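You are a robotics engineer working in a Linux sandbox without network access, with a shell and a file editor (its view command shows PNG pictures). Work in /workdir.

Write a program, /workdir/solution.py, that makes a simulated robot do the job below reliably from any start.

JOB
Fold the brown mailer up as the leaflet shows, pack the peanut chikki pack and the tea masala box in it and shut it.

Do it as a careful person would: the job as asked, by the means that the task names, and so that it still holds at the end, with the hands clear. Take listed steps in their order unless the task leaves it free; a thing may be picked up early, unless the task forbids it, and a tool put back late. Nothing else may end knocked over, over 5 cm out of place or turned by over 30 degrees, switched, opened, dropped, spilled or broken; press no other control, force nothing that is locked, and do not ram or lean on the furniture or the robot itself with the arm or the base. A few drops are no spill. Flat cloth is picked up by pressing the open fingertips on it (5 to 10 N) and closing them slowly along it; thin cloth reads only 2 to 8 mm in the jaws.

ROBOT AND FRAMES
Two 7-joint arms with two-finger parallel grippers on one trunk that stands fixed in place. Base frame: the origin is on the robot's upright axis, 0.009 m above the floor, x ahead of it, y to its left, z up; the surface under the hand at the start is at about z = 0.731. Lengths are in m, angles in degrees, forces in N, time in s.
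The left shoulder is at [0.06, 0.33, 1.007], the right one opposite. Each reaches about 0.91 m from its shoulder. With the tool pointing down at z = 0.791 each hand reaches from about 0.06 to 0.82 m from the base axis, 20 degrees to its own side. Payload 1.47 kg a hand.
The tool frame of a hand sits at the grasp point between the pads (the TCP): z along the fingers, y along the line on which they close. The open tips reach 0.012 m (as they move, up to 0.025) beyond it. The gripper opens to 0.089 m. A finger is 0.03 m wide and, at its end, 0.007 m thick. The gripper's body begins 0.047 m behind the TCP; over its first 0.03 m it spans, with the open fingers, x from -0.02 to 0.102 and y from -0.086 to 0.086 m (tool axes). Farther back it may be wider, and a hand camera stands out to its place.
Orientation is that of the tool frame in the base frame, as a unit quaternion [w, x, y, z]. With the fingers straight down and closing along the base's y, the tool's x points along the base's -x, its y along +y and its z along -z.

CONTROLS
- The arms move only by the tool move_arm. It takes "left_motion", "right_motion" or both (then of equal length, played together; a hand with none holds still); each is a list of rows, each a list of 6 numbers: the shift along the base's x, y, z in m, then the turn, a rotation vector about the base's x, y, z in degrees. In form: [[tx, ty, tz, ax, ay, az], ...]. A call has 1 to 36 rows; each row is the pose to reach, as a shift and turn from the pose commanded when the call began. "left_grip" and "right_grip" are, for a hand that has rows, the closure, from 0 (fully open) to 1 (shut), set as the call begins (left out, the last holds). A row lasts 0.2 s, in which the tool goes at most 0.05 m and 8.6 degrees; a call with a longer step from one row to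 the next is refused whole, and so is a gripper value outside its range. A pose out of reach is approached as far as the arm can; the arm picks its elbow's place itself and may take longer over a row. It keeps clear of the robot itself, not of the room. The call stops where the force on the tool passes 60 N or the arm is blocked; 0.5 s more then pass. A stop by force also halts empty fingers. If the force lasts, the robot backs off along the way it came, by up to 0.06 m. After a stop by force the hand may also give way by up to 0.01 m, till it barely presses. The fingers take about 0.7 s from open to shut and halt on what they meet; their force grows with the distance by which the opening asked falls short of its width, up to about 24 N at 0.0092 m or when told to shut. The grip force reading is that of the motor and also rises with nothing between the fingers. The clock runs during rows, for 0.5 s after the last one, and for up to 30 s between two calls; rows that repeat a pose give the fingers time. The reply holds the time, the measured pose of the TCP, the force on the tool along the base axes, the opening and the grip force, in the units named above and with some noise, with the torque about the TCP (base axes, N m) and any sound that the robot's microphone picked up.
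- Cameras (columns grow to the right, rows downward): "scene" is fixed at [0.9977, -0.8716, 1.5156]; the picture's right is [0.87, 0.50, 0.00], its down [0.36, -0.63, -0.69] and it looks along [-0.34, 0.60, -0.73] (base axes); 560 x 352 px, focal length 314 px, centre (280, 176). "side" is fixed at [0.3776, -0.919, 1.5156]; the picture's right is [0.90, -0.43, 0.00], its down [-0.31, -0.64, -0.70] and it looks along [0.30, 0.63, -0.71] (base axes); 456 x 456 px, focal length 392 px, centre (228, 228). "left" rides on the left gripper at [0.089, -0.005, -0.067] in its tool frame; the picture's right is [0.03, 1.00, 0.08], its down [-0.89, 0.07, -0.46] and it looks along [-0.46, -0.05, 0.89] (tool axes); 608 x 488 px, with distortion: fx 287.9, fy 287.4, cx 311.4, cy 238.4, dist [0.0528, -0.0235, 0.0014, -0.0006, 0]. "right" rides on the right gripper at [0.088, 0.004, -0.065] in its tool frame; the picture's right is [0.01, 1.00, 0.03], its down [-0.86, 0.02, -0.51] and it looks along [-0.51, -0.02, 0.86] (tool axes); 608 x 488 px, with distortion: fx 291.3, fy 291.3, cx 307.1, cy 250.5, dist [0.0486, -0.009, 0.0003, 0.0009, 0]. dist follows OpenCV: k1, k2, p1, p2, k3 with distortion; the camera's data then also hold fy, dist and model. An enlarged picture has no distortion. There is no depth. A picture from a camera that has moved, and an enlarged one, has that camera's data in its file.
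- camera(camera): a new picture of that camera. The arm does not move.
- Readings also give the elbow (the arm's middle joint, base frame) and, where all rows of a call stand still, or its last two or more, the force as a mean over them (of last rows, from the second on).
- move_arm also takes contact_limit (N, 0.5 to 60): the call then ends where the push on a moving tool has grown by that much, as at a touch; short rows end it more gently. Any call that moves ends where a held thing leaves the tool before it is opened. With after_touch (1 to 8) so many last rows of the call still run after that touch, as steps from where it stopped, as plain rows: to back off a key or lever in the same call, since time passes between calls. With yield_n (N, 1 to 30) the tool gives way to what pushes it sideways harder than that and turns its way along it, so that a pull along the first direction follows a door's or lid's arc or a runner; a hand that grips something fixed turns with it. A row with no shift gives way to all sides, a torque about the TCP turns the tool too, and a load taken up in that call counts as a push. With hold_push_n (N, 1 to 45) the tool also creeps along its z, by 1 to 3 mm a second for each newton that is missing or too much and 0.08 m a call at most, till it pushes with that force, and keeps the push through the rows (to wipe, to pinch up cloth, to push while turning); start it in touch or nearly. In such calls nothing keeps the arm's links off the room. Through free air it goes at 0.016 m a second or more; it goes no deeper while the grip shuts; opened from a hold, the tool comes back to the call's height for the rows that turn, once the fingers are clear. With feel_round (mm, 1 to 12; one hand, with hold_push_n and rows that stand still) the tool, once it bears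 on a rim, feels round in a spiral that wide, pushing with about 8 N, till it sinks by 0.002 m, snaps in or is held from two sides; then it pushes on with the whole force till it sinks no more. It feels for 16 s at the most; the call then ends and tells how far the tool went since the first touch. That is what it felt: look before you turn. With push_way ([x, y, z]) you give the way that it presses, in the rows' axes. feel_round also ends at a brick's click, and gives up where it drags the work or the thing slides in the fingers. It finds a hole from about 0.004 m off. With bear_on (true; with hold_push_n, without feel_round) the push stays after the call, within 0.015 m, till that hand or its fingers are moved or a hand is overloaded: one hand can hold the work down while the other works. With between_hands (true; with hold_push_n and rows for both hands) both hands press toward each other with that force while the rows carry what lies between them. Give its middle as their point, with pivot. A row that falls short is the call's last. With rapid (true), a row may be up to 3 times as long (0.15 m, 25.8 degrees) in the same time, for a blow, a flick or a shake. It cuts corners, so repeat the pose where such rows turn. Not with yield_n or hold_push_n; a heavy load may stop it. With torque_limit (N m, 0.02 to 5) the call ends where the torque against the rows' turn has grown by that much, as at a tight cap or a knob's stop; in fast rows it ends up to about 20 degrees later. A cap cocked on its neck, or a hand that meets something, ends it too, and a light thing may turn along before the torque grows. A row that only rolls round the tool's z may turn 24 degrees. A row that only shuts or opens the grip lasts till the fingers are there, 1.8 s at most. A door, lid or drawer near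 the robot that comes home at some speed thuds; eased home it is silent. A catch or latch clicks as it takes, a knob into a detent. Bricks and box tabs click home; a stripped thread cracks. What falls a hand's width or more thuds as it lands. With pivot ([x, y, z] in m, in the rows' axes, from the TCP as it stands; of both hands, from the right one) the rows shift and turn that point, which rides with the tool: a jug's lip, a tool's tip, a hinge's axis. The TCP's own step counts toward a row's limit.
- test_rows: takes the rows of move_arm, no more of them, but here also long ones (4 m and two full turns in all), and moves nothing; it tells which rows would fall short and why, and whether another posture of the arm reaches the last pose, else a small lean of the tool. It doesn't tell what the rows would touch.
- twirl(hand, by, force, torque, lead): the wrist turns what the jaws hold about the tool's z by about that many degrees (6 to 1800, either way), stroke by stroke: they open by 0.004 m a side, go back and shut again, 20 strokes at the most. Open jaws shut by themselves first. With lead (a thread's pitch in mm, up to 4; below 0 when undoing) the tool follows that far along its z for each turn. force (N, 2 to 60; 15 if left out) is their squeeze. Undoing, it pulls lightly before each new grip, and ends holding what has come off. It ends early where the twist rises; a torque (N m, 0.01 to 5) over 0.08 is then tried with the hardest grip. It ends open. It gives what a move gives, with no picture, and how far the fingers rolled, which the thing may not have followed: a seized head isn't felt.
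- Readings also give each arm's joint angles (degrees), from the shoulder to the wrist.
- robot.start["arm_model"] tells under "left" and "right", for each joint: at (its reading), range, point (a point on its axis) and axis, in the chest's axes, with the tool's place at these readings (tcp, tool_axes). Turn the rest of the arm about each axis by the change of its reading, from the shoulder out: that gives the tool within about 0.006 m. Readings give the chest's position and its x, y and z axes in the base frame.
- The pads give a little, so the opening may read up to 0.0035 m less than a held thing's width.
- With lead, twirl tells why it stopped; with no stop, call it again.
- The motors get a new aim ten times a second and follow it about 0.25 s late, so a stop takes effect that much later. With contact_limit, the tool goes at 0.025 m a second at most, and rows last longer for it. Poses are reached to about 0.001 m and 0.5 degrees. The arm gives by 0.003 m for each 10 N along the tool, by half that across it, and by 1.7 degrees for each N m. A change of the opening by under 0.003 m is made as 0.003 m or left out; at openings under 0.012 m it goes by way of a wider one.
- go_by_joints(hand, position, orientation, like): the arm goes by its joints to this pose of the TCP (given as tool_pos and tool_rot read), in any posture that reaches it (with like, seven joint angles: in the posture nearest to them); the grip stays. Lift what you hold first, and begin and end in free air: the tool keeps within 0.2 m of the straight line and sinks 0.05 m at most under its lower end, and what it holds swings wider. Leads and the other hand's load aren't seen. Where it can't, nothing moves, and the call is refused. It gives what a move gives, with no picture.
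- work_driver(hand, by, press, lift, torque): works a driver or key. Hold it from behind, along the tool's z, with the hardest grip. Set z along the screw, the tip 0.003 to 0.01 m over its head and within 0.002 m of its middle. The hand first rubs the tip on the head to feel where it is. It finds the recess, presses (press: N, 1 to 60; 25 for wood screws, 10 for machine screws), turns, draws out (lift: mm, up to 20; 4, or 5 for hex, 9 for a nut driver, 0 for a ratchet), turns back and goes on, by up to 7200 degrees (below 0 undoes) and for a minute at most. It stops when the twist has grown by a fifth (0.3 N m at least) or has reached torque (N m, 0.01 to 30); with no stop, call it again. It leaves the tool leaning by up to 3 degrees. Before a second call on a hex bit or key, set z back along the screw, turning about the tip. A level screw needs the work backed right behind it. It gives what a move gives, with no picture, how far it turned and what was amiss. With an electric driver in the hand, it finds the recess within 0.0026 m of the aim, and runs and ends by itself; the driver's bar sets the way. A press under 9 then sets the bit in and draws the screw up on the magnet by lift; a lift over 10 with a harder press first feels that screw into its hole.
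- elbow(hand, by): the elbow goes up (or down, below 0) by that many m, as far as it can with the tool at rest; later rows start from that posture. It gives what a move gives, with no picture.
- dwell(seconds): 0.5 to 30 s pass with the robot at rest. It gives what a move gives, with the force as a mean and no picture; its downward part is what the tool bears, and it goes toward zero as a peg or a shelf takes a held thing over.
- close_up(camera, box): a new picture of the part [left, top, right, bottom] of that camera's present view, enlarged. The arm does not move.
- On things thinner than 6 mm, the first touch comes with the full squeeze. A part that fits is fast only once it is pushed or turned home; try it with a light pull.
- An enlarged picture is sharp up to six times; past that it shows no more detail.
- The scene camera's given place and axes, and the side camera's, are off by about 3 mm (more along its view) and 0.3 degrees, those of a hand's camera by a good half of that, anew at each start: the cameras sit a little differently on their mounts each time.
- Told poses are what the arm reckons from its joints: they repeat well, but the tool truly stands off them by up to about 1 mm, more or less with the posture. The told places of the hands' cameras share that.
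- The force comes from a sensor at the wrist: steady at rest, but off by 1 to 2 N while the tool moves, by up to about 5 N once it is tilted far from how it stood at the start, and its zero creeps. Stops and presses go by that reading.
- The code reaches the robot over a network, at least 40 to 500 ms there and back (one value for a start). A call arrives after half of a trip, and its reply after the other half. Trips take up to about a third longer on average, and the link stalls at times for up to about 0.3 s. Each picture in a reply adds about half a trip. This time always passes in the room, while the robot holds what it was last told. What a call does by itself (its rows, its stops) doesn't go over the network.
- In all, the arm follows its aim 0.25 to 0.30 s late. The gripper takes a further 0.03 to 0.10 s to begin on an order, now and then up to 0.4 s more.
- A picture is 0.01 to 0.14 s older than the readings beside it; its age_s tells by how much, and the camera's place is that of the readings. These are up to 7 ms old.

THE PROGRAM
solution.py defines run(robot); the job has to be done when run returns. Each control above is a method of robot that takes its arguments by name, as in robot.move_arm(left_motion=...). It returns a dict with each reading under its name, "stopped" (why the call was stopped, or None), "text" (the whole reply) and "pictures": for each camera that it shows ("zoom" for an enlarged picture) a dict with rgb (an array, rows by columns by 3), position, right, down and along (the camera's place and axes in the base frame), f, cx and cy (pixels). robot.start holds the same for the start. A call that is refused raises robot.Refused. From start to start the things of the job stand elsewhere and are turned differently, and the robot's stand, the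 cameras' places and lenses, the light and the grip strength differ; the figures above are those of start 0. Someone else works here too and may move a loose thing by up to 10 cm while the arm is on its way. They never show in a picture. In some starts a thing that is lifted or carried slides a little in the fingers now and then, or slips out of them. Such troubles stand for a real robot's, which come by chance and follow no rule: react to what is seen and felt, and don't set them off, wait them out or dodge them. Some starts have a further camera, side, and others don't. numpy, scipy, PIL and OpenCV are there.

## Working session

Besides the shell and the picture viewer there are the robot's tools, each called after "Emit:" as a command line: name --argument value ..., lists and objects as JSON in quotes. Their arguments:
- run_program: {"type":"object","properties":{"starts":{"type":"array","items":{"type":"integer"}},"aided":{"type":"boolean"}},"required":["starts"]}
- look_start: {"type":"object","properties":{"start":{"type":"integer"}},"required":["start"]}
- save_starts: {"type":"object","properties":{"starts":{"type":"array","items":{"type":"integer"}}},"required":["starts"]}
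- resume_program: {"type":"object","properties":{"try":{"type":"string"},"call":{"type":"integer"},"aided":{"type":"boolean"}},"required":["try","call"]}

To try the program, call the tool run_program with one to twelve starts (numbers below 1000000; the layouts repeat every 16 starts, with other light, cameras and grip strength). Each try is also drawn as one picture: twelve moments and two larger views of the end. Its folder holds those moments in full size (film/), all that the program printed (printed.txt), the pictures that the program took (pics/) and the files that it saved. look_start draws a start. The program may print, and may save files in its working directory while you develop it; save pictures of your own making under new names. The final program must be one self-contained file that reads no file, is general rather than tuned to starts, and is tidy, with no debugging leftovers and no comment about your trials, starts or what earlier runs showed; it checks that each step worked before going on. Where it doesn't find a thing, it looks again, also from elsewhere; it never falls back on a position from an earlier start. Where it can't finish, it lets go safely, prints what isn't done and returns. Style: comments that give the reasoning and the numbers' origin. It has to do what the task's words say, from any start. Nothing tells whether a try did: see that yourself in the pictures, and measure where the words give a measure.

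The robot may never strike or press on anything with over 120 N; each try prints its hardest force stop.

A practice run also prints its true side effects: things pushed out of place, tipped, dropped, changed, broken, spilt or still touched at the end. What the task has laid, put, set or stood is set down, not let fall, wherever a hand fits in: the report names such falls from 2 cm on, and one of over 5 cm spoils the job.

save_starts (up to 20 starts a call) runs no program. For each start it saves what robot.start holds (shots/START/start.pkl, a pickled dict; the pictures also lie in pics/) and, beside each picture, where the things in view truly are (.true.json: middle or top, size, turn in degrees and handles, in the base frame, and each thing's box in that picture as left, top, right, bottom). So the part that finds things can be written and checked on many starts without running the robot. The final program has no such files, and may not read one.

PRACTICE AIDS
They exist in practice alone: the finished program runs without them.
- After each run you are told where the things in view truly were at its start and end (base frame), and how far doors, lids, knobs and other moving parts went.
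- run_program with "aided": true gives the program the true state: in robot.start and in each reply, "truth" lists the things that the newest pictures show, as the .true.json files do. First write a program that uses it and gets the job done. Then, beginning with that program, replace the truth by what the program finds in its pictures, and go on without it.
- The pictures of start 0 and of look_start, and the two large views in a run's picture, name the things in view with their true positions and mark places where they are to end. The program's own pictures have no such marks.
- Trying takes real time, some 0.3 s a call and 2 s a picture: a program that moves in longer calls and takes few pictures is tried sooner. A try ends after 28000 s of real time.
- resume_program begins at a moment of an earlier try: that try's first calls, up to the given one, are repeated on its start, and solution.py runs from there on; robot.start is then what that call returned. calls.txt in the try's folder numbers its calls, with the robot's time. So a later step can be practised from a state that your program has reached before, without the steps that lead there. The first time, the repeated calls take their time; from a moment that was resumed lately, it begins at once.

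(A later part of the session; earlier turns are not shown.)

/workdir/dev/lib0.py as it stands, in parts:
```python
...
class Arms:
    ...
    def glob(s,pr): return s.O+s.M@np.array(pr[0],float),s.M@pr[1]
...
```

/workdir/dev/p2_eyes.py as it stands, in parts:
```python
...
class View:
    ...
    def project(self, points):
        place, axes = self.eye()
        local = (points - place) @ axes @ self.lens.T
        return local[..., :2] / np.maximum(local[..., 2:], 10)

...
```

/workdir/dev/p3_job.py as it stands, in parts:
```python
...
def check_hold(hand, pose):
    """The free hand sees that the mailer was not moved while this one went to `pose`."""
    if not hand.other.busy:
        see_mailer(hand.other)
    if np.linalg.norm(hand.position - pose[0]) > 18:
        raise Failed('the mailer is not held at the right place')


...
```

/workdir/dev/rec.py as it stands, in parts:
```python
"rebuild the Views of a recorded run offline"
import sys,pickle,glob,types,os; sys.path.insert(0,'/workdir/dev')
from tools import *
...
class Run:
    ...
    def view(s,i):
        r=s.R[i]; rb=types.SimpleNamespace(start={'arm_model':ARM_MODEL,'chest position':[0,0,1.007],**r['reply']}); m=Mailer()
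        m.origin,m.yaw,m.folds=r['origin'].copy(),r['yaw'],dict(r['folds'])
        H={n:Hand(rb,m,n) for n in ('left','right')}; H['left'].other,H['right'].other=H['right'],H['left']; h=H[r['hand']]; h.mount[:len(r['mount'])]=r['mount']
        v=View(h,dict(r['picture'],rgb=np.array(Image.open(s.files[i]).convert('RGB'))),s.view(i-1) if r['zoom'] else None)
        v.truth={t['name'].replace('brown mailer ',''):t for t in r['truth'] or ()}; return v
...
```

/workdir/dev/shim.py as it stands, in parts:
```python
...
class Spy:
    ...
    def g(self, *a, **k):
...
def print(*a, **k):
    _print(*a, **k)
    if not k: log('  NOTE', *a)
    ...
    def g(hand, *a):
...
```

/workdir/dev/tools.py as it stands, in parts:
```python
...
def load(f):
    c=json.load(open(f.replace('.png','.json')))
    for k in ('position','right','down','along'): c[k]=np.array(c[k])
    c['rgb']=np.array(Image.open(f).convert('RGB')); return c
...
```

Emit:
run_program --starts '[184,177,178,175,180,183]'

```text
start 184: the program ran to its end; ended at 1257 s after 537 calls; force stops 0; side effects: none; picture: runs/073_start184/film.png
truly, at the start (base frame, m): brown mailer middle [0.594, -0.042, 0.737], turned -77.0 degrees; peanut chikki pack middle [0.73, 0.315, 0.745], turned -106.0 degrees; brown mailer inside top [0.598, -0.041, 0.738], turned -77.0 degrees; tea masala box middle [0.554, -0.292, 0.746], turned -133.0 degrees; brown mailer left inner wall middle [0.549, 0.147, 0.737], turned to 0.0 degrees (shut 90.0, open 0.0); brown mailer left wall top middle [0.557, 0.113, 0.737], turned to 0.0 degrees (shut 90.0, open 0.0); brown mailer left outer wall middle [0.565, 0.079, 0.737], turned to -0.0 degrees (shut 90.0, open 0.0); brown mailer left back ear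 middle [0.65, 0.088, 0.737], turned to 0.0 degrees (shut 90.0, open 0.0); brown mailer left front ear middle [0.486, 0.049, 0.737], turned to -0.0 degrees (shut 90.0, open 0.0); brown mailer left lid wing middle [0.735, 0.099, 0.737], turned to 0.0 degrees (shut 90.0, open 0.0); brown mailer right front ear middle [0.538, -0.172, 0.737], turned to -0.0 degrees (shut 90.0, open 0.0); cleaner bottle middle [0.674, 0.482, 0.861], turned 81.0 degrees; brown mailer front wall middle [0.511, -0.062, 0.737], turned to 0.0 degrees (shut 90.0, open 0.0); brown mailer back wall middle [0.677, -0.023, 0.737], turned to -0.0 degrees (shut 90.0, open 0.0); brown mailer right outer wall middle [0.622, -0.164, 0.737], turned to -0.0 degrees (shut 90.0, open 0.0); brown mailer lid middle [0.759, -0.004, 0.737], turned to -0.0 degrees (shut 90.0, open 0.0)
truly, at the end (base frame, m): brown mailer middle [0.564, -0.024, 0.737], turned -90.0 degrees; peanut chikki pack middle [0.57, -0.058, 0.748], turned 180.0 degrees; brown mailer inside top [0.568, -0.024, 0.738], turned -90.0 degrees; tea masala box middle [0.578, 0.009, 0.749], turned 1.0 degrees; brown mailer right wall top middle [0.564, -0.114, 0.8], turned to 90.4 degrees (shut 90.0, open 0.0); brown mailer left wall top middle [0.564, 0.066, 0.8], turned to 90.3 degrees (shut 90.0, open 0.0); brown mailer right front ear middle [0.534, -0.114, 0.767], turned to 89.5 degrees (shut 90.0, open 0.0); brown mailer right outer wall middle [0.564, -0.118, 0.769], turned to 89.6 degrees (shut 90.0, open 0.0); brown mailer right lid wing middle [0.565, -0.106, 0.776], turned to 91.3 degrees (shut 90.0, open 0.0); brown mailer right inner wall middle [0.564, -0.111, 0.769], turned to 88.9 degrees (shut 90.0, open 0.0); brown mailer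 left lid wing middle [0.565, 0.057, 0.776], turned to 91.0 degrees (shut 90.0, open 0.0); brown mailer left front ear middle [0.533, 0.066, 0.767], turned to 89.5 degrees (shut 90.0, open 0.0); brown mailer left outer wall middle [0.564, 0.069, 0.769], turned to 89.6 degrees (shut 90.0, open 0.0); brown mailer left inner wall middle [0.564, 0.062, 0.769], turned to 89.0 degrees (shut 90.0, open 0.0); brown mailer right back ear middle [0.594, -0.114, 0.767], turned to 89.5 degrees (shut 90.0, open 0.0); brown mailer lid middle [0.564, -0.024, 0.799], turned to 90.1 degrees (shut 90.0, open 0.0)
truly, parts that move: brown mailer left inner wall turns from 90 (shut) to 0 (open) degrees: 0 at the start, 0 to 109.2 on the way, 89 at the end; brown mailer left wall top turns from 90 (shut) to 0 (open) degrees: 0 at the start, 0 to 99.3 on the way, 90.3 at the end; brown mailer left outer wall turns from 90 (shut) to 0 (open) degrees: -0 at the start, -0 to 90.4 on the way, 89.6 at the end; brown mailer left back ear turns from 90 (shut) to 0 (open) degrees: 0 at the start, 0 to 154.6 on the way, 89.5 at the end; brown mailer left front ear turns from 90 (shut) to 0 (open) degrees: -0 at the start, -0 to 156.6 on the way, 89.5 at the end; brown mailer left lid wing turns from 90 (shut) to 0 (open) degrees: 0 at the start, -20.4 to 155.8 on the way, 91 at the end; brown mailer right front ear turns from 90 (shut) to 0 (open) degrees: -0 at the start, -0 to 161.3 on the way, 89.5 at the end; brown mailer front wall turns from 90 (shut) to 0 (open) degrees: 0 at the start, 0 to 128.6 on the way, 89.2 at the end

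start 177: the program ran to its end; ended at 1275 s after 567 calls; force stops 0; side effects: none; picture: runs/073_start177/film.png
truly, at the start (base frame, m): brown mailer middle [0.594, -0.035, 0.743], turned -111.0 degrees; peanut chikki pack middle [0.643, 0.304, 0.75], turned -104.0 degrees; brown mailer inside top [0.598, -0.036, 0.744], turned -111.0 degrees; tea masala box middle [0.589, -0.319, 0.751], turned -144.0 degrees; brown mailer right front ear middle [0.476, -0.112, 0.743], turned to -0.0 degrees (shut 90.0, open 0.0); brown mailer right inner wall middle [0.526, -0.217, 0.743], turned to 0.0 degrees (shut 90.0, open 0.0); brown mailer right wall top middle [0.538, -0.185, 0.743], turned to 0.0 degrees (shut 90.0, open 0.0); brown mailer right outer wall middle [0.55, -0.152, 0.743], turned to -0.0 degrees (shut 90.0, open 0.0); brown mailer front wall middle [0.514, -0.005, 0.743], turned to 0.0 degrees (shut 90.0, open 0.0); brown mailer right back ear middle [0.633, -0.171, 0.743], turned to 0.0 degrees (shut 90.0, open 0.0); brown mailer left front ear middle [0.555, 0.101, 0.743], turned to -0.0 degrees (shut 90.0, open 0.0); brown mailer back wall middle [0.674, -0.065, 0.743], turned to -0.0 degrees (shut 90.0, open 0.0); brown mailer left wall top middle [0.65, 0.115, 0.743], turned to 0.0 degrees (shut 90.0, open 0.0); brown mailer left outer wall middle [0.638, 0.082, 0.743], turned to -0.0 degrees (shut 90.0, open 0.0); brown mailer right lid wing middle [0.716, -0.193, 0.743], turned to 0.0 degrees (shut 90.0, open 0.0); brown mailer left inner wall middle [0.662, 0.147, 0.743], turned to 0.0 degrees (shut 90.0, open 0.0)
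truly, at the end (base frame, m): brown mailer middle [0.558, -0.019, 0.743], turned -91.0 degrees; peanut chikki pack middle [0.568, -0.053, 0.753], turned 179.0 degrees; brown mailer inside top [0.562, -0.019, 0.744], turned -91.0 degrees; tea masala box middle [0.568, 0.015, 0.754], turned -1.0 degrees; brown mailer right wall top middle [0.557, -0.109, 0.806], turned to 91.8 degrees (shut 90.0, open 0.0); brown mailer left wall top middle [0.56, 0.071, 0.806], turned to 89.8 degrees (shut 90.0, open 0.0); brown mailer right front ear middle [0.526, -0.109, 0.773], turned to 89.5 degrees (shut 90.0, open 0.0); brown mailer right outer wall middle [0.557, -0.113, 0.775], turned to 89.6 degrees (shut 90.0, open 0.0); brown mailer right lid wing middle [0.557, -0.101, 0.782], turned to 90.1 degrees (shut 90.0, open 0.0); brown mailer right inner wall middle [0.557, -0.106, 0.775], turned to 87.5 degrees (shut 90.0, open 0.0); brown mailer left lid wing middle [0.56, 0.063, 0.782], turned to 90.1 degrees (shut 90.0, open 0.0); brown mailer left front ear middle [0.529, 0.071, 0.773], turned to 89.5 degrees (shut 90.0, open 0.0); brown mailer right back ear middle [0.586, -0.11, 0.773], turned to 89.5 degrees (shut 90.0, open 0.0); brown mailer left outer wall middle [0.56, 0.074, 0.775], turned to 89.6 degrees (shut 90.0, open 0.0); brown mailer left inner wall middle [0.56, 0.067, 0.775], turned to 89.5 degrees (shut 90.0, open 0.0); brown mailer lid middle [0.559, -0.019, 0.806], turned to 89.1 degrees (shut 90.0, open 0.0)
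truly, parts that move: brown mailer right front ear turns from 90 (shut) to 0 (open) degrees: -0 at the start, -0 to 157.7 on the way, 89.5 at the end; brown mailer right inner wall turns from 90 (shut) to 0 (open) degrees: 0 at the start, 0 to 108.3 on the way, 87.5 at the end; brown mailer right wall top turns from 90 (shut) to 0 (open) degrees: 0 at the start, 0 to 98.9 on the way, 91.8 at the end; brown mailer right outer wall turns from 90 (shut) to 0 (open) degrees: -0 at the start, -0 to 90.4 on the way, 89.6 at the end; brown mailer front wall turns from 90 (shut) to 0 (open) degrees: 0 at the start, 0 to 127.4 on the way, 89.2 at the end; brown mailer right back ear turns from 90 (shut) to 0 (open) degrees: 0 at the start, 0 to 153 on the way, 89.5 at the end; brown mailer left front ear turns from 90 (shut) to 0 (open) degrees: -0 at the start, -0 to 162.5 on the way, 89.5 at the end; brown mailer back wall turns from 90 (shut) to 0 (open) degrees: -0 at the start, -0 to 131 on the way, 91.1 at the end
Trying the peanut chikki pack again: nothing was between the fingers.

start 178: the program ran to its end; ended at 1359 s after 549 calls; force stops 0; side effects: none; picture: runs/073_start178/film.png
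truly, at the start (base frame, m): brown mailer middle [0.557, 0.119, 0.751], turned -94.0 degrees; peanut chikki pack middle [0.634, -0.141, 0.759], turned -95.0 degrees; brown mailer inside top [0.561, 0.119, 0.753], turned -94.0 degrees; tea masala box middle [0.699, 0.386, 0.76], turned -72.0 degrees; brown mailer right front ear middle [0.464, 0.012, 0.751], turned to -0.0 degrees (shut 90.0, open 0.0); brown mailer right inner wall middle [0.542, -0.074, 0.751], turned to 0.0 degrees (shut 90.0, open 0.0); brown mailer right wall top middle [0.545, -0.04, 0.751], turned to 0.0 degrees (shut 90.0, open 0.0); brown mailer right outer wall middle [0.547, -0.005, 0.751], turned to -0.0 degrees (shut 90.0, open 0.0); brown mailer front wall middle [0.472, 0.126, 0.751], turned to -0.0 degrees (shut 90.0, open 0.0); brown mailer right back ear middle [0.632, 0.0, 0.751], turned to 0.0 degrees (shut 90.0, open 0.0); brown mailer left front ear middle [0.481, 0.239, 0.751], turned to -0.0 degrees (shut 90.0, open 0.0); brown mailer back wall middle [0.642, 0.113, 0.751], turned to -0.0 degrees (shut 90.0, open 0.0); brown mailer left outer wall middle [0.566, 0.244, 0.751], turned to -0.0 degrees (shut 90.0, open 0.0); brown mailer left wall top middle [0.568, 0.279, 0.751], turned to 0.0 degrees (shut 90.0, open 0.0); brown mailer right lid wing middle [0.718, 0.002, 0.751], turned to 0.0 degrees (shut 90.0, open 0.0); brown mailer left inner wall middle [0.571, 0.313, 0.751], turned to 0.0 degrees (shut 90.0, open 0.0)
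truly, at the end (base frame, m): brown mailer middle [0.559, 0.097, 0.751], turned -95.0 degrees; peanut chikki pack middle [0.57, 0.131, 0.762], turned -4.0 degrees; brown mailer inside top [0.563, 0.097, 0.753], turned -95.0 degrees; tea masala box middle [0.568, 0.063, 0.763], turned 174.0 degrees; brown mailer left wall top middle [0.567, 0.187, 0.814], turned to 91.4 degrees (shut 90.0, open 0.0); brown mailer right wall top middle [0.552, 0.008, 0.814], turned to 90.7 degrees (shut 90.0, open 0.0); brown mailer left front ear middle [0.537, 0.19, 0.782], turned to 89.5 degrees (shut 90.0, open 0.0); brown mailer left outer wall middle [0.567, 0.191, 0.783], turned to 89.6 degrees (shut 90.0, open 0.0); brown mailer left lid wing middle [0.567, 0.178, 0.79], turned to 91.5 degrees (shut 90.0, open 0.0); brown mailer left inner wall middle [0.567, 0.183, 0.783], turned to 87.9 degrees (shut 90.0, open 0.0); brown mailer right lid wing middle [0.554, 0.016, 0.79], turned to 92.1 degrees (shut 90.0, open 0.0); brown mailer right outer wall middle [0.551, 0.004, 0.783], turned to 89.6 degrees (shut 90.0, open 0.0); brown mailer right front ear middle [0.521, 0.01, 0.782], turned to 89.5 degrees (shut 90.0, open 0.0); brown mailer right inner wall middle [0.552, 0.011, 0.783], turned to 88.6 degrees (shut 90.0, open 0.0); brown mailer left back ear middle [0.597, 0.185, 0.781], turned to 89.5 degrees (shut 90.0, open 0.0); brown mailer lid middle [0.56, 0.097, 0.813], turned to 90.3 degrees (shut 90.0, open 0.0)
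truly, parts that move: brown mailer right front ear turns from 90 (shut) to 0 (open) degrees: -0 at the start, -0 to 162.3 on the way, 89.5 at the end; brown mailer right inner wall turns from 90 (shut) to 0 (open) degrees: 0 at the start, 0 to 105.6 on the way, 88.6 at the end; brown mailer right wall top turns from 90 (shut) to 0 (open) degrees: 0 at the start, 0 to 99 on the way, 90.7 at the end; brown mailer right outer wall turns from 90 (shut) to 0 (open) degrees: -0 at the start, -0 to 101.2 on the way, 89.6 at the end; brown mailer front wall turns from 90 (shut) to 0 (open) degrees: -0 at the start, -0 to 129.6 on the way, 89.3 at the end; brown mailer right back ear turns from 90 (shut) to 0 (open) degrees: 0 at the start, 0 to 159.4 on the way, 89.5 at the end; brown mailer left front ear turns from 90 (shut) to 0 (open) degrees: -0 at the start, -0 to 156.4 on the way, 89.5 at the end; brown mailer back wall turns from 90 (shut) to 0 (open) degrees: -0 at the start, -0 to 130.6 on the way, 90.6 at the end

start 175: the program ran to its end; ended at 1153 s after 532 calls; force stops 0; side effects: none; picture: runs/073_start175/film.png
truly, at the start (base frame, m): brown mailer middle [0.595, 0.048, 0.75], turned -132.0 degrees; peanut chikki pack middle [0.601, 0.367, 0.758], turned -83.0 degrees; brown mailer inside top [0.598, 0.046, 0.752], turned -132.0 degrees; tea masala box middle [0.615, -0.227, 0.759], turned -88.0 degrees; brown mailer front wall middle [0.532, 0.105, 0.75], turned to 0.0 degrees (shut 90.0, open 0.0); brown mailer left front ear middle [0.609, 0.189, 0.75], turned to -0.0 degrees (shut 90.0, open 0.0); brown mailer right front ear middle [0.457, 0.02, 0.75], turned to -0.0 degrees (shut 90.0, open 0.0); brown mailer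 left outer wall middle [0.679, 0.141, 0.75], turned to -0.0 degrees (shut 90.0, open 0.0); brown mailer right inner wall middle [0.465, -0.096, 0.75], turned to 0.0 degrees (shut 90.0, open 0.0); brown mailer right wall top middle [0.488, -0.07, 0.75], turned to -0.0 degrees (shut 90.0, open 0.0); brown mailer left wall top middle [0.702, 0.167, 0.75], turned to 0.0 degrees (shut 90.0, open 0.0); brown mailer right outer wall middle [0.511, -0.045, 0.75], turned to -0.0 degrees (shut 90.0, open 0.0); brown mailer left inner wall middle [0.725, 0.192, 0.75], turned to 0.0 degrees (shut 90.0, open 0.0); brown mailer right back ear middle [0.581, -0.093, 0.75], turned to 0.0 degrees (shut 90.0, open 0.0); brown mailer back wall middle [0.659, -0.009, 0.75], turned to -0.0 degrees (shut 90.0, open 0.0); brown mailer left back ear middle [0.734, 0.076, 0.75], turned to 0.0 degrees (shut 90.0, open 0.0)
truly, at the end (base frame, m): brown mailer middle [0.578, 0.031, 0.75], turned -111.0 degrees; peanut chikki pack middle [0.574, -0.002, 0.761], turned 159.0 degrees; brown mailer inside top [0.582, 0.03, 0.752], turned -111.0 degrees; tea masala box middle [0.601, 0.06, 0.762], turned -19.0 degrees; brown mailer right wall top middle [0.546, -0.053, 0.813], turned to 90.3 degrees (shut 90.0, open 0.0); brown mailer right front ear middle [0.518, -0.042, 0.781], turned to 89.5 degrees (shut 90.0, open 0.0); brown mailer left wall top middle [0.61, 0.115, 0.813], turned to 92.0 degrees (shut 90.0, open 0.0); brown mailer right outer wall middle [0.545, -0.056, 0.782], turned to 89.6 degrees (shut 90.0, open 0.0); brown mailer right lid wing middle [0.55, -0.045, 0.79], turned to 91.7 degrees (shut 90.0, open 0.0); brown mailer right inner wall middle [0.547, -0.05, 0.782],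 turned to 89.0 degrees (shut 90.0, open 0.0); brown mailer right back ear middle [0.574, -0.064, 0.78], turned to 89.5 degrees (shut 90.0, open 0.0); brown mailer left front ear middle [0.582, 0.126, 0.781], turned to 89.5 degrees (shut 90.0, open 0.0); brown mailer left lid wing middle [0.608, 0.108, 0.79], turned to 89.0 degrees (shut 90.0, open 0.0); brown mailer lid middle [0.578, 0.031, 0.813], turned to 89.5 degrees (shut 90.0, open 0.0); brown mailer left outer wall middle [0.611, 0.119, 0.782], turned to 89.6 degrees (shut 90.0, open 0.0); brown mailer left inner wall middle [0.609, 0.112, 0.782], turned to 87.4 degrees (shut 90.0, open 0.0)
truly, parts that move: brown mailer front wall turns from 90 (shut) to 0 (open) degrees: 0 at the start, 0 to 130.1 on the way, 89.2 at the end; brown mailer left front ear turns from 90 (shut) to 0 (open) degrees: -0 at the start, -0 to 161.9 on the way, 89.5 at the end; brown mailer right front ear turns from 90 (shut) to 0 (open) degrees: -0 at the start, -0 to 157.5 on the way, 89.5 at the end; brown mailer left outer wall turns from 90 (shut) to 0 (open) degrees: -0 at the start, -0 to 100.2 on the way, 89.6 at the end; brown mailer right inner wall turns from 90 (shut) to 0 (open) degrees: 0 at the start, 0 to 107.1 on the way, 89 at the end; brown mailer right wall top turns from 90 (shut) to 0 (open) degrees: -0 at the start, -0 to 99 on the way, 90.3 at the end; brown mailer left wall top turns from 90 (shut) to 0 (open) degrees: 0 at the start, 0 to 98.8 on the way, 92 at the end; brown mailer right outer wall turns from 90 (shut) to 0 (open) degrees: -0 at the start, -0 to 90.4 on the way, 89.6 at the end

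start 180: the program ran to its end; ended at 1147 s after 535 calls; force stops 0; side effects: none; picture: runs/073_start180/film.png
truly, at the start (base frame, m): brown mailer middle [0.603, -0.073, 0.733], turned -110.0 degrees; peanut chikki pack middle [0.691, 0.315, 0.74], turned -95.0 degrees; brown mailer inside top [0.607, -0.075, 0.734], turned -110.0 degrees; tea masala box middle [0.668, -0.331, 0.742], turned -121.0 degrees; brown mailer left front ear middle [0.563, 0.062, 0.733], turned to -0.0 degrees (shut 90.0, open 0.0); cleaner bottle middle [0.58, 0.488, 0.857], turned -8.0 degrees; brown mailer front wall middle [0.523, -0.044, 0.733], turned to 0.0 degrees (shut 90.0, open 0.0); brown mailer left inner wall middle [0.67, 0.109, 0.733], turned to 0.0 degrees (shut 90.0, open 0.0); brown mailer left wall top middle [0.658, 0.077, 0.733], turned to 0.0 degrees (shut 90.0, open 0.0); brown mailer left outer wall middle [0.646, 0.044, 0.733], turned to -0.0 degrees (shut 90.0, open 0.0)
truly, at the end (base frame, m): brown mailer middle [0.584, -0.054, 0.733], turned -90.0 degrees; peanut chikki pack middle [0.592, -0.086, 0.743], turned 179.0 degrees; brown mailer inside top [0.588, -0.054, 0.734], turned -90.0 degrees; tea masala box middle [0.597, -0.02, 0.745], turned 0.0 degrees; brown mailer right wall top middle [0.583, -0.144, 0.796], turned to 92.9 degrees (shut 90.0, open 0.0); brown mailer left wall top middle [0.585, 0.036, 0.796], turned to 90.7 degrees (shut 90.0, open 0.0); brown mailer right front ear middle [0.553, -0.144, 0.763], turned to 89.5 degrees (shut 90.0, open 0.0); brown mailer right outer wall middle [0.583, -0.147, 0.765], turned to 89.6 degrees (shut 90.0, open 0.0); brown mailer right lid wing middle [0.584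, -0.136, 0.772], turned to 90.7 degrees (shut 90.0, open 0.0); brown mailer right inner wall middle [0.583, -0.14, 0.765], turned to 86.4 degrees (shut 90.0, open 0.0); brown mailer left lid wing middle [0.585, 0.028, 0.772], turned to 89.7 degrees (shut 90.0, open 0.0); brown mailer left front ear middle [0.554, 0.036, 0.763], turned to 89.5 degrees (shut 90.0, open 0.0); brown mailer left outer wall middle [0.585, 0.04, 0.765], turned to 89.6 degrees (shut 90.0, open 0.0); brown mailer right back ear middle [0.613, -0.144, 0.763], turned to 89.5 degrees (shut 90.0, open 0.0); brown mailer left inner wall middle [0.585, 0.032, 0.765], turned to 88.7 degrees (shut 90.0, open 0.0); brown mailer lid middle [0.584, -0.054, 0.795], turned to 90.0 degrees (shut 90.0, open 0.0)
truly, parts that move: brown mailer left front ear turns from 90 (shut) to 0 (open) degrees: -0 at the start, -0 to 161.8 on the way, 89.5 at the end; brown mailer front wall turns from 90 (shut) to 0 (open) degrees: 0 at the start, 0 to 128.3 on the way, 89.2 at the end; brown mailer left inner wall turns from 90 (shut) to 0 (open) degrees: 0 at the start, 0 to 109.1 on the way, 88.7 at the end; brown mailer left wall top turns from 90 (shut) to 0 (open) degrees: 0 at the start, 0 to 93.2 on the way, 90.7 at the end; brown mailer left outer wall turns from 90 (shut) to 0 (open) degrees: -0 at the start, -0 to 101.4 on the way, 89.6 at the end; brown mailer right inner wall turns from 90 (shut) to 0 (open) degrees: 0 at the start, 0 to 108.4 on the way, 86.4 at the end; brown mailer right wall top turns from 90 (shut) to 0 (open) degrees: 0 at the start, 0 to 99.2 on the way, 92.9 at the end; brown mailer right front ear turns from 90 (shut) to 0 (open) degrees: -0 at the start, -0 to 157.9 on the way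, 89.5 at the end

start 183: the program ran to its end; ended at 1190 s after 568 calls; force stops 0; side effects: none; picture: runs/073_start183/film.png
truly, at the start (base frame, m): brown mailer middle [0.594, -0.065, 0.747], turned -124.0 degrees; peanut chikki pack middle [0.636, 0.237, 0.753], turned -107.0 degrees; brown mailer inside top [0.597, -0.068, 0.748], turned -124.0 degrees; tea masala box middle [0.6, -0.372, 0.755], turned -83.0 degrees; brown mailer right inner wall middle [0.484, -0.226, 0.747], turned to 0.0 degrees (shut 90.0, open 0.0); brown mailer right wall top middle [0.504, -0.197, 0.747], turned to 0.0 degrees (shut 90.0, open 0.0); brown mailer right outer wall middle [0.523, -0.168, 0.747], turned to -0.0 degrees (shut 90.0, open 0.0); brown mailer right back ear middle [0.599, -0.207, 0.747], turned to 0.0 degrees (shut 90.0, open 0.0); brown mailer right lid wing middle [0.674, -0.248, 0.747], turned to 0.0 degrees (shut 90.0, open 0.0); brown mailer right front ear middle [0.46, -0.112, 0.747], turned to -0.0 degrees (shut 90.0, open 0.0); brown mailer back wall middle [0.664, -0.114, 0.747], turned to -0.0 degrees (shut 90.0, open 0.0); brown mailer lid middle [0.734, -0.161, 0.747], turned to -0.0 degrees (shut 90.0, open 0.0); brown mailer front wall middle [0.523, -0.017, 0.747], turned to 0.0 degrees (shut 90.0, open 0.0); wheat flour canister middle [0.479, -0.561, 0.798], turned -112.0 degrees; brown mailer tuck flap middle [0.8, -0.206, 0.747], turned to -0.0 degrees (shut 90.0, open 0.0); brown mailer left front ear middle [0.588, 0.076, 0.747], turned to -0.0 degrees (shut 90.0, open 0.0)
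truly, at the end (base frame, m): brown mailer middle [0.587, -0.048, 0.747], turned -100.0 degrees; peanut chikki pack middle [0.586, -0.083, 0.756], turned 170.0 degrees; brown mailer inside top [0.591, -0.048, 0.748], turned -100.0 degrees; tea masala box middle [0.602, -0.016, 0.758], turned -10.0 degrees; brown mailer right wall top middle [0.572, -0.136, 0.81], turned to 90.9 degrees (shut 90.0, open 0.0); brown mailer right front ear middle [0.542, -0.131, 0.777], turned to 89.5 degrees (shut 90.0, open 0.0); brown mailer left wall top middle [0.603, 0.041, 0.81], turned to 88.5 degrees (shut 90.0, open 0.0); brown mailer right outer wall middle [0.571, -0.14, 0.778], turned to 89.6 degrees (shut 90.0, open 0.0); brown mailer right lid wing middle [0.573, -0.129, 0.786], turned to 89.6 degrees (shut 90.0, open 0.0); brown mailer right inner wall middle [0.572, -0.133, 0.779], turned to 88.5 degrees (shut 90.0, open 0.0); brown mailer left lid wing middle [0.602, 0.034, 0.786], turned to 89.0 degrees (shut 90.0, open 0.0); brown mailer left front ear middle [0.573, 0.046, 0.777], turned to 89.5 degrees (shut 90.0, open 0.0); brown mailer lid middle [0.588, -0.048, 0.809], turned to 89.0 degrees (shut 90.0, open 0.0); brown mailer left outer wall middle [0.604, 0.045, 0.778], turned to 89.6 degrees (shut 90.0, open 0.0); brown mailer left inner wall middle [0.602, 0.037, 0.779], turned to 90.8 degrees (shut 90.0, open 0.0); brown mailer left back ear middle [0.632, 0.036, 0.776], turned to 89.5 degrees (shut 90.0, open 0.0)
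truly, parts that move: brown mailer right inner wall turns from 90 (shut) to 0 (open) degrees: 0 at the start, 0 to 109.1 on the way, 88.5 at the end; brown mailer right wall top turns from 90 (shut) to 0 (open) degrees: 0 at the start, 0 to 99.1 on the way, 90.9 at the end; brown mailer right outer wall turns from 90 (shut) to 0 (open) degrees: -0 at the start, -0 to 90.4 on the way, 89.6 at the end; brown mailer right back ear turns from 90 (shut) to 0 (open) degrees: 0 at the start, 0 to 155.4 on the way, 89.5 at the end; brown mailer right lid wing turns from 90 (shut) to 0 (open) degrees: 0 at the start, -20.9 to 154.5 on the way, 89.6 at the end; brown mailer right front ear turns from 90 (shut) to 0 (open) degrees: -0 at the start, -0 to 159 on the way, 89.5 at the end; brown mailer back wall turns from 90 (shut) to 0 (open) degrees: -0 at the start, -0 to 130.8 on the way, 91.1 at the end; brown mailer lid turns from 90 (shut) to 0 (open) degrees: -0 at the start, -4 to 89 on the way, 89 at the end
Trying the peanut chikki pack again: nothing was between the fingers.
```

```bash
cd /workdir; for d in runs/073_*; do echo "== $d clicks: $(grep -o "heard: [a-z, ]*" $d/log.txt | tr '\n' ';')"; grep -E "poor reach|NOTE gap|draw_forward|BEAR.*False|out of reach" $d/log.txt | sed -E 's/\[[-0-9. ]+\] F \[[-0-9. ]+\] o[0-9.]+//' | awk '/gap/{n=$NF; gsub(/[^0-9]/,"",n); if(!m||n+0<m)m=n+0; next}{print}END{print "min gap",m}' | cut -c1-140; done
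cat > /tmp/leaf.py <<'E'
import sys; sys.path.insert(0,'/workdir/dev')
from rec import *
ims=[]
for name in [os.path.basename(d) for d in sorted(glob.glob('/workdir/runs/07[03]_*'))]:
    r=Run(name); best=None
    for i,x in enumerate(r.R):
        if x['zoom']: continue
        im=np.array(Image.open(r.files[i]).convert('RGB')); g=im.min(axis=2); m=g>1.35*np.median(g[g>40])
        if i>14: break
        if best is None or m.sum()>best[0]: best=m.sum(),i
    v=r.view(best[1]); m=v.hand.mailer
    P=np.stack(np.meshgrid(np.arange(1200,780,-1.2),np.arange(250,-520,-1.6),m.origin[2],indexing='ij'),-1)[:,:,0]
    px=v.project(P).astype(np.float32); im=cv2.remap(np.clip(v.rgb*120,0,255).astype(np.uint8),px[...,0],px[...,1],cv2.INTER_CUBIC)
    cv2.putText(im,name[9:],(5,20),0,.6,(255,255,0),2); ims.append(im)
Image.fromarray(np.vstack([np.hstack(ims[k:k+3]) for k in range(0,12,3)])).save('/tmp/leaf.png')
E
python3 /tmp/leaf.py
```

```text
== runs/073_start175 clicks: heard: click, click;heard: click, click;
min gap 
== runs/073_start177 clicks: heard: click, click;heard: click, click;
min gap 95
== runs/073_start178 clicks: heard: click, click;heard: click, click;
#105 swing_to enter<pressing r  ['poor reach 8 [-41. -29.  57. 128.  26.  70. 101.]'] 
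#124 swing_to enter<pressing r  ['poor reach 9 [-40. -29.  57. 129.  26.  70. 102.]'] 
min gap 
== runs/073_start180 clicks: heard: click, click;heard: click, click;
min gap 
== runs/073_start183 clicks: heard: click, click;heard: click, click;
#240 swing_to enter<sweep l  ['poor reach 6 [-67. -12.  75. 119.  13.  65.  -3.]'] 
#430  leave<back_out l  ['left hand out of reach, approached as far as the arm can: row 7 (row 7: the arm is stretched; short by 0.009 m and
#440 swing_to enter<pick_up l  ['poor reach -12 [-21.  -5.  32. 120.   3.  64. -98.]'] 
#441  enter<pick_up l  ['left hand out of reach, approached as far as the arm can: row 7 (row 7: the arm is stretched; short by 0.015 m and 
min gap 
== runs/073_start184 clicks: heard: click, click;heard: click, click;
min gap 106
```

View /tmp/leaf.png

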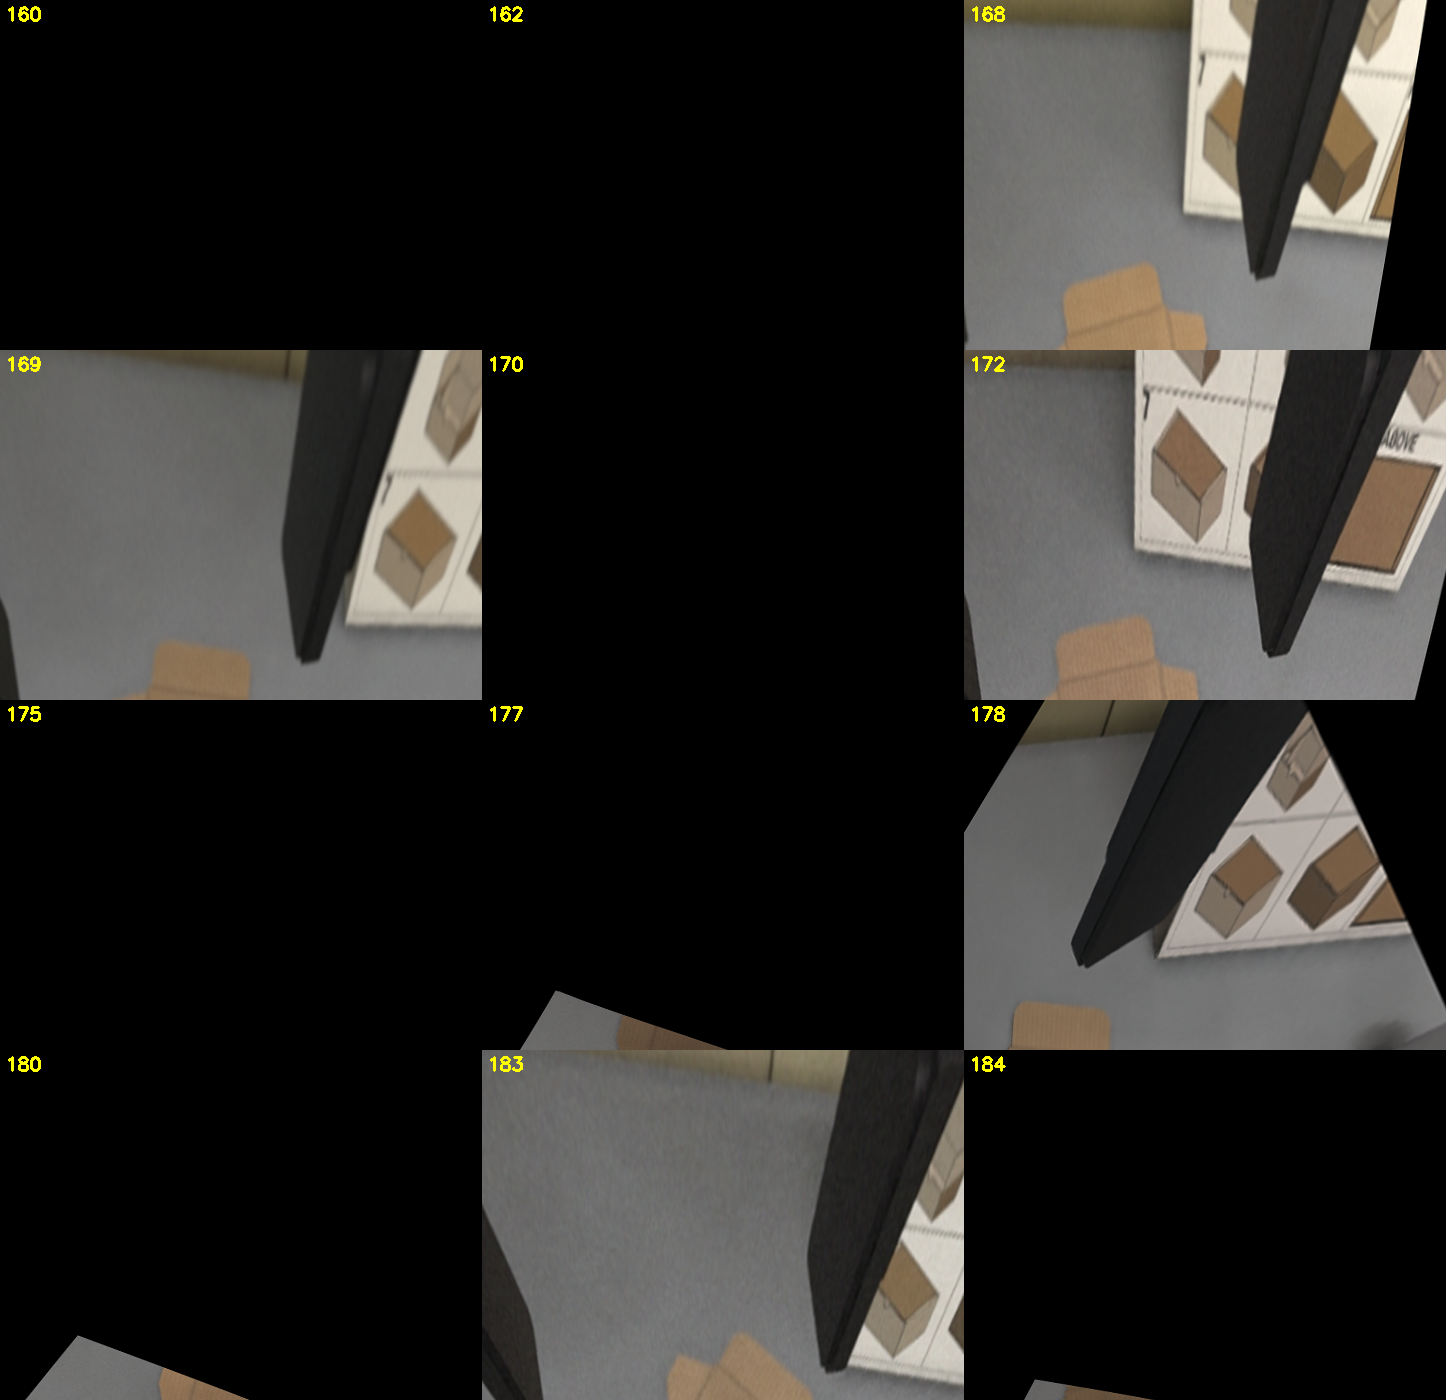

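```bash
cd /workdir && cat > /tmp/leaf2.py <<'E'
import glob,json,numpy as np,cv2,os; from PIL import Image
ims=[]; seen=set()
for f in sorted(glob.glob('runs/0[3-7]*/pics/000_side.png'))[::-1]+sorted(glob.glob('shots/*/pics/*side.png')):
    st=int(f.split('/')[1].split('start')[-1])
    if st in seen: continue
    im=np.array(Image.open(f).convert('RGB')); g=cv2.GaussianBlur(im.min(axis=2),(0,0),.6).astype(float)
    c=json.load(open(f[:-3]+'json'))
    def pr(p): d=np.array(p)-c['position']; return [c['cx']+c['f']*(d@c['right'])/(d@c['along']),c['cy']+c['f']*(d@c['down'])/(d@c['along'])]
    roi=np.zeros(g.shape,np.uint8); cv2.fillConvexPoly(roi,cv2.convexHull(np.array([pr((x,y,z)) for x in(.85,1.15) for y in(-.65,.1) for z in(.73,1.0)],np.int32)),1)
    m=((g>.82*np.percentile(g[roi>0],93))&(roi>0)).astype(np.uint8); m=cv2.morphologyEx(m,cv2.MORPH_CLOSE,np.ones((5,5)))
    h=cv2.convexHull(max(cv2.findContours(m,0,1)[0],key=cv2.contourArea))
    for e in np.arange(2,30):
        q=cv2.approxPolyDP(h,float(e),True)[:,0]
        if len(q)<=4: break
    if len(q)!=4: continue
    q=np.roll(q,-np.argmin(q[:,1]),0).astype(np.float32)
    w=cv2.warpPerspective(im,cv2.getPerspectiveTransform(q,np.float32([[0,0],[240,0],[240,200],[0,200]])),(240,200),flags=cv2.INTER_CUBIC)
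    w=np.clip(w*(235/np.percentile(w,90,axis=(0,1))),0,255).astype(np.uint8); cv2.putText(w,str(st),(2,14),0,.5,(255,0,0),2); ims.append((st%16,st,w)); seen.add(st)
ims=[w for *_,w in sorted(ims,key=lambda t:t[:2])]; print(len(ims)); ims=ims[::max(1,len(ims)//24)][:30]
while len(ims)%6: ims.append(ims[0]*0)
Image.fromarray(np.vstack([np.hstack(ims[k:k+6]) for k in range(0,len(ims),6)])).save('/tmp/leaf.png')
E
python3 /tmp/leaf2.py; sed -n '/^#42[0-9] /,/^#46[0-9] /p' runs/073_start183/log.txt | grep -v "look<" | cut -c1-250
```

```text
71
  PACK p #424 [108.5 291.4   0. ] 83 [93.  42.9 18.6]
#428  pick_up<move_in l [108.4 286.3  28.9] F [-0.2 -0.1  0.2] o38.1  
  NOTE Trying the peanut chikki pack again: nothing was between the fingers.
#429  back_out<let_go l [108.4 286.3  28.9] F [-0.1 -0.1  0. ] o48.0  
#430  leave<back_out l [105.5 272.9 261.2] F [ 0.2  0.2 -0.1] o48.0 ['left hand out of reach, approached as far as the arm can: row 7 (row 7: the arm is stretched; short by 0.009 m and 0.0 degrees)'] 
  SEEN #434 bw=89 fw=89 lbe=92 lfe=92 liw=88 llw=2 low=90 lwt=91 rbe=93 rfe=92 riw=88 rlw=2 row=90 rwt=91 | [581.  -46.8 744.9] -10.0 
  PACK p #439 [135.9 205.9   0. ] 82 [93.  42.6 18.6]
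#440 swing_to enter<pick_up l [-130.2  259.7  230.5] F [ 0.4  0.4 -0.3] o88.9 ['poor reach -12 [-21.  -5.  32. 120.   3.  64. -98.]'] 
#441  enter<pick_up l [121.  205.2 182. ] F [-0.1 -0.1  0. ] o72.8 ['left hand out of reach, approached as far as the arm can: row 7 (row 7: the arm is stretched; short by 0.015 m and 1.0 degrees)'] 
#443  pick_up<move_in l [135.2 201.6  29.2] F [0.6 0.8 1.9] o43.1  
#444  move_in<work_on l [  1.  -31.8 104.2] F [ 0.6 -0.2 -1.1] o43.1  
#445  move_in<work_on l [  4.7 -31.2  35.3] F [ 1.1 -0.5  1.6] o43.1  
#446  release<move_in l [  4.4 -30.9  34.6] F [ 0.9 -0.1 -0.4] o49.5  
  SEEN #451 bw=89 fw=88 lbe=92 lfe=92 liw=88 llw=2 low=90 lwt=91 rbe=93 rfe=91 riw=88 rlw=2 row=90 rwt=91 | [585.3 -47.7 744.9] -9.1 
  PACK p #455 [  4.9 -36.8   0. ] 179 [93.  40.6 19. ]
  PACK t #458 [  78.1 -390.8    0. ] 106 [85.1 47.1 19. ]
#462  pick_up<move_in r [ 76.9 387.2  28.7] F [-0.1  0.   0.3] o47.3  
```

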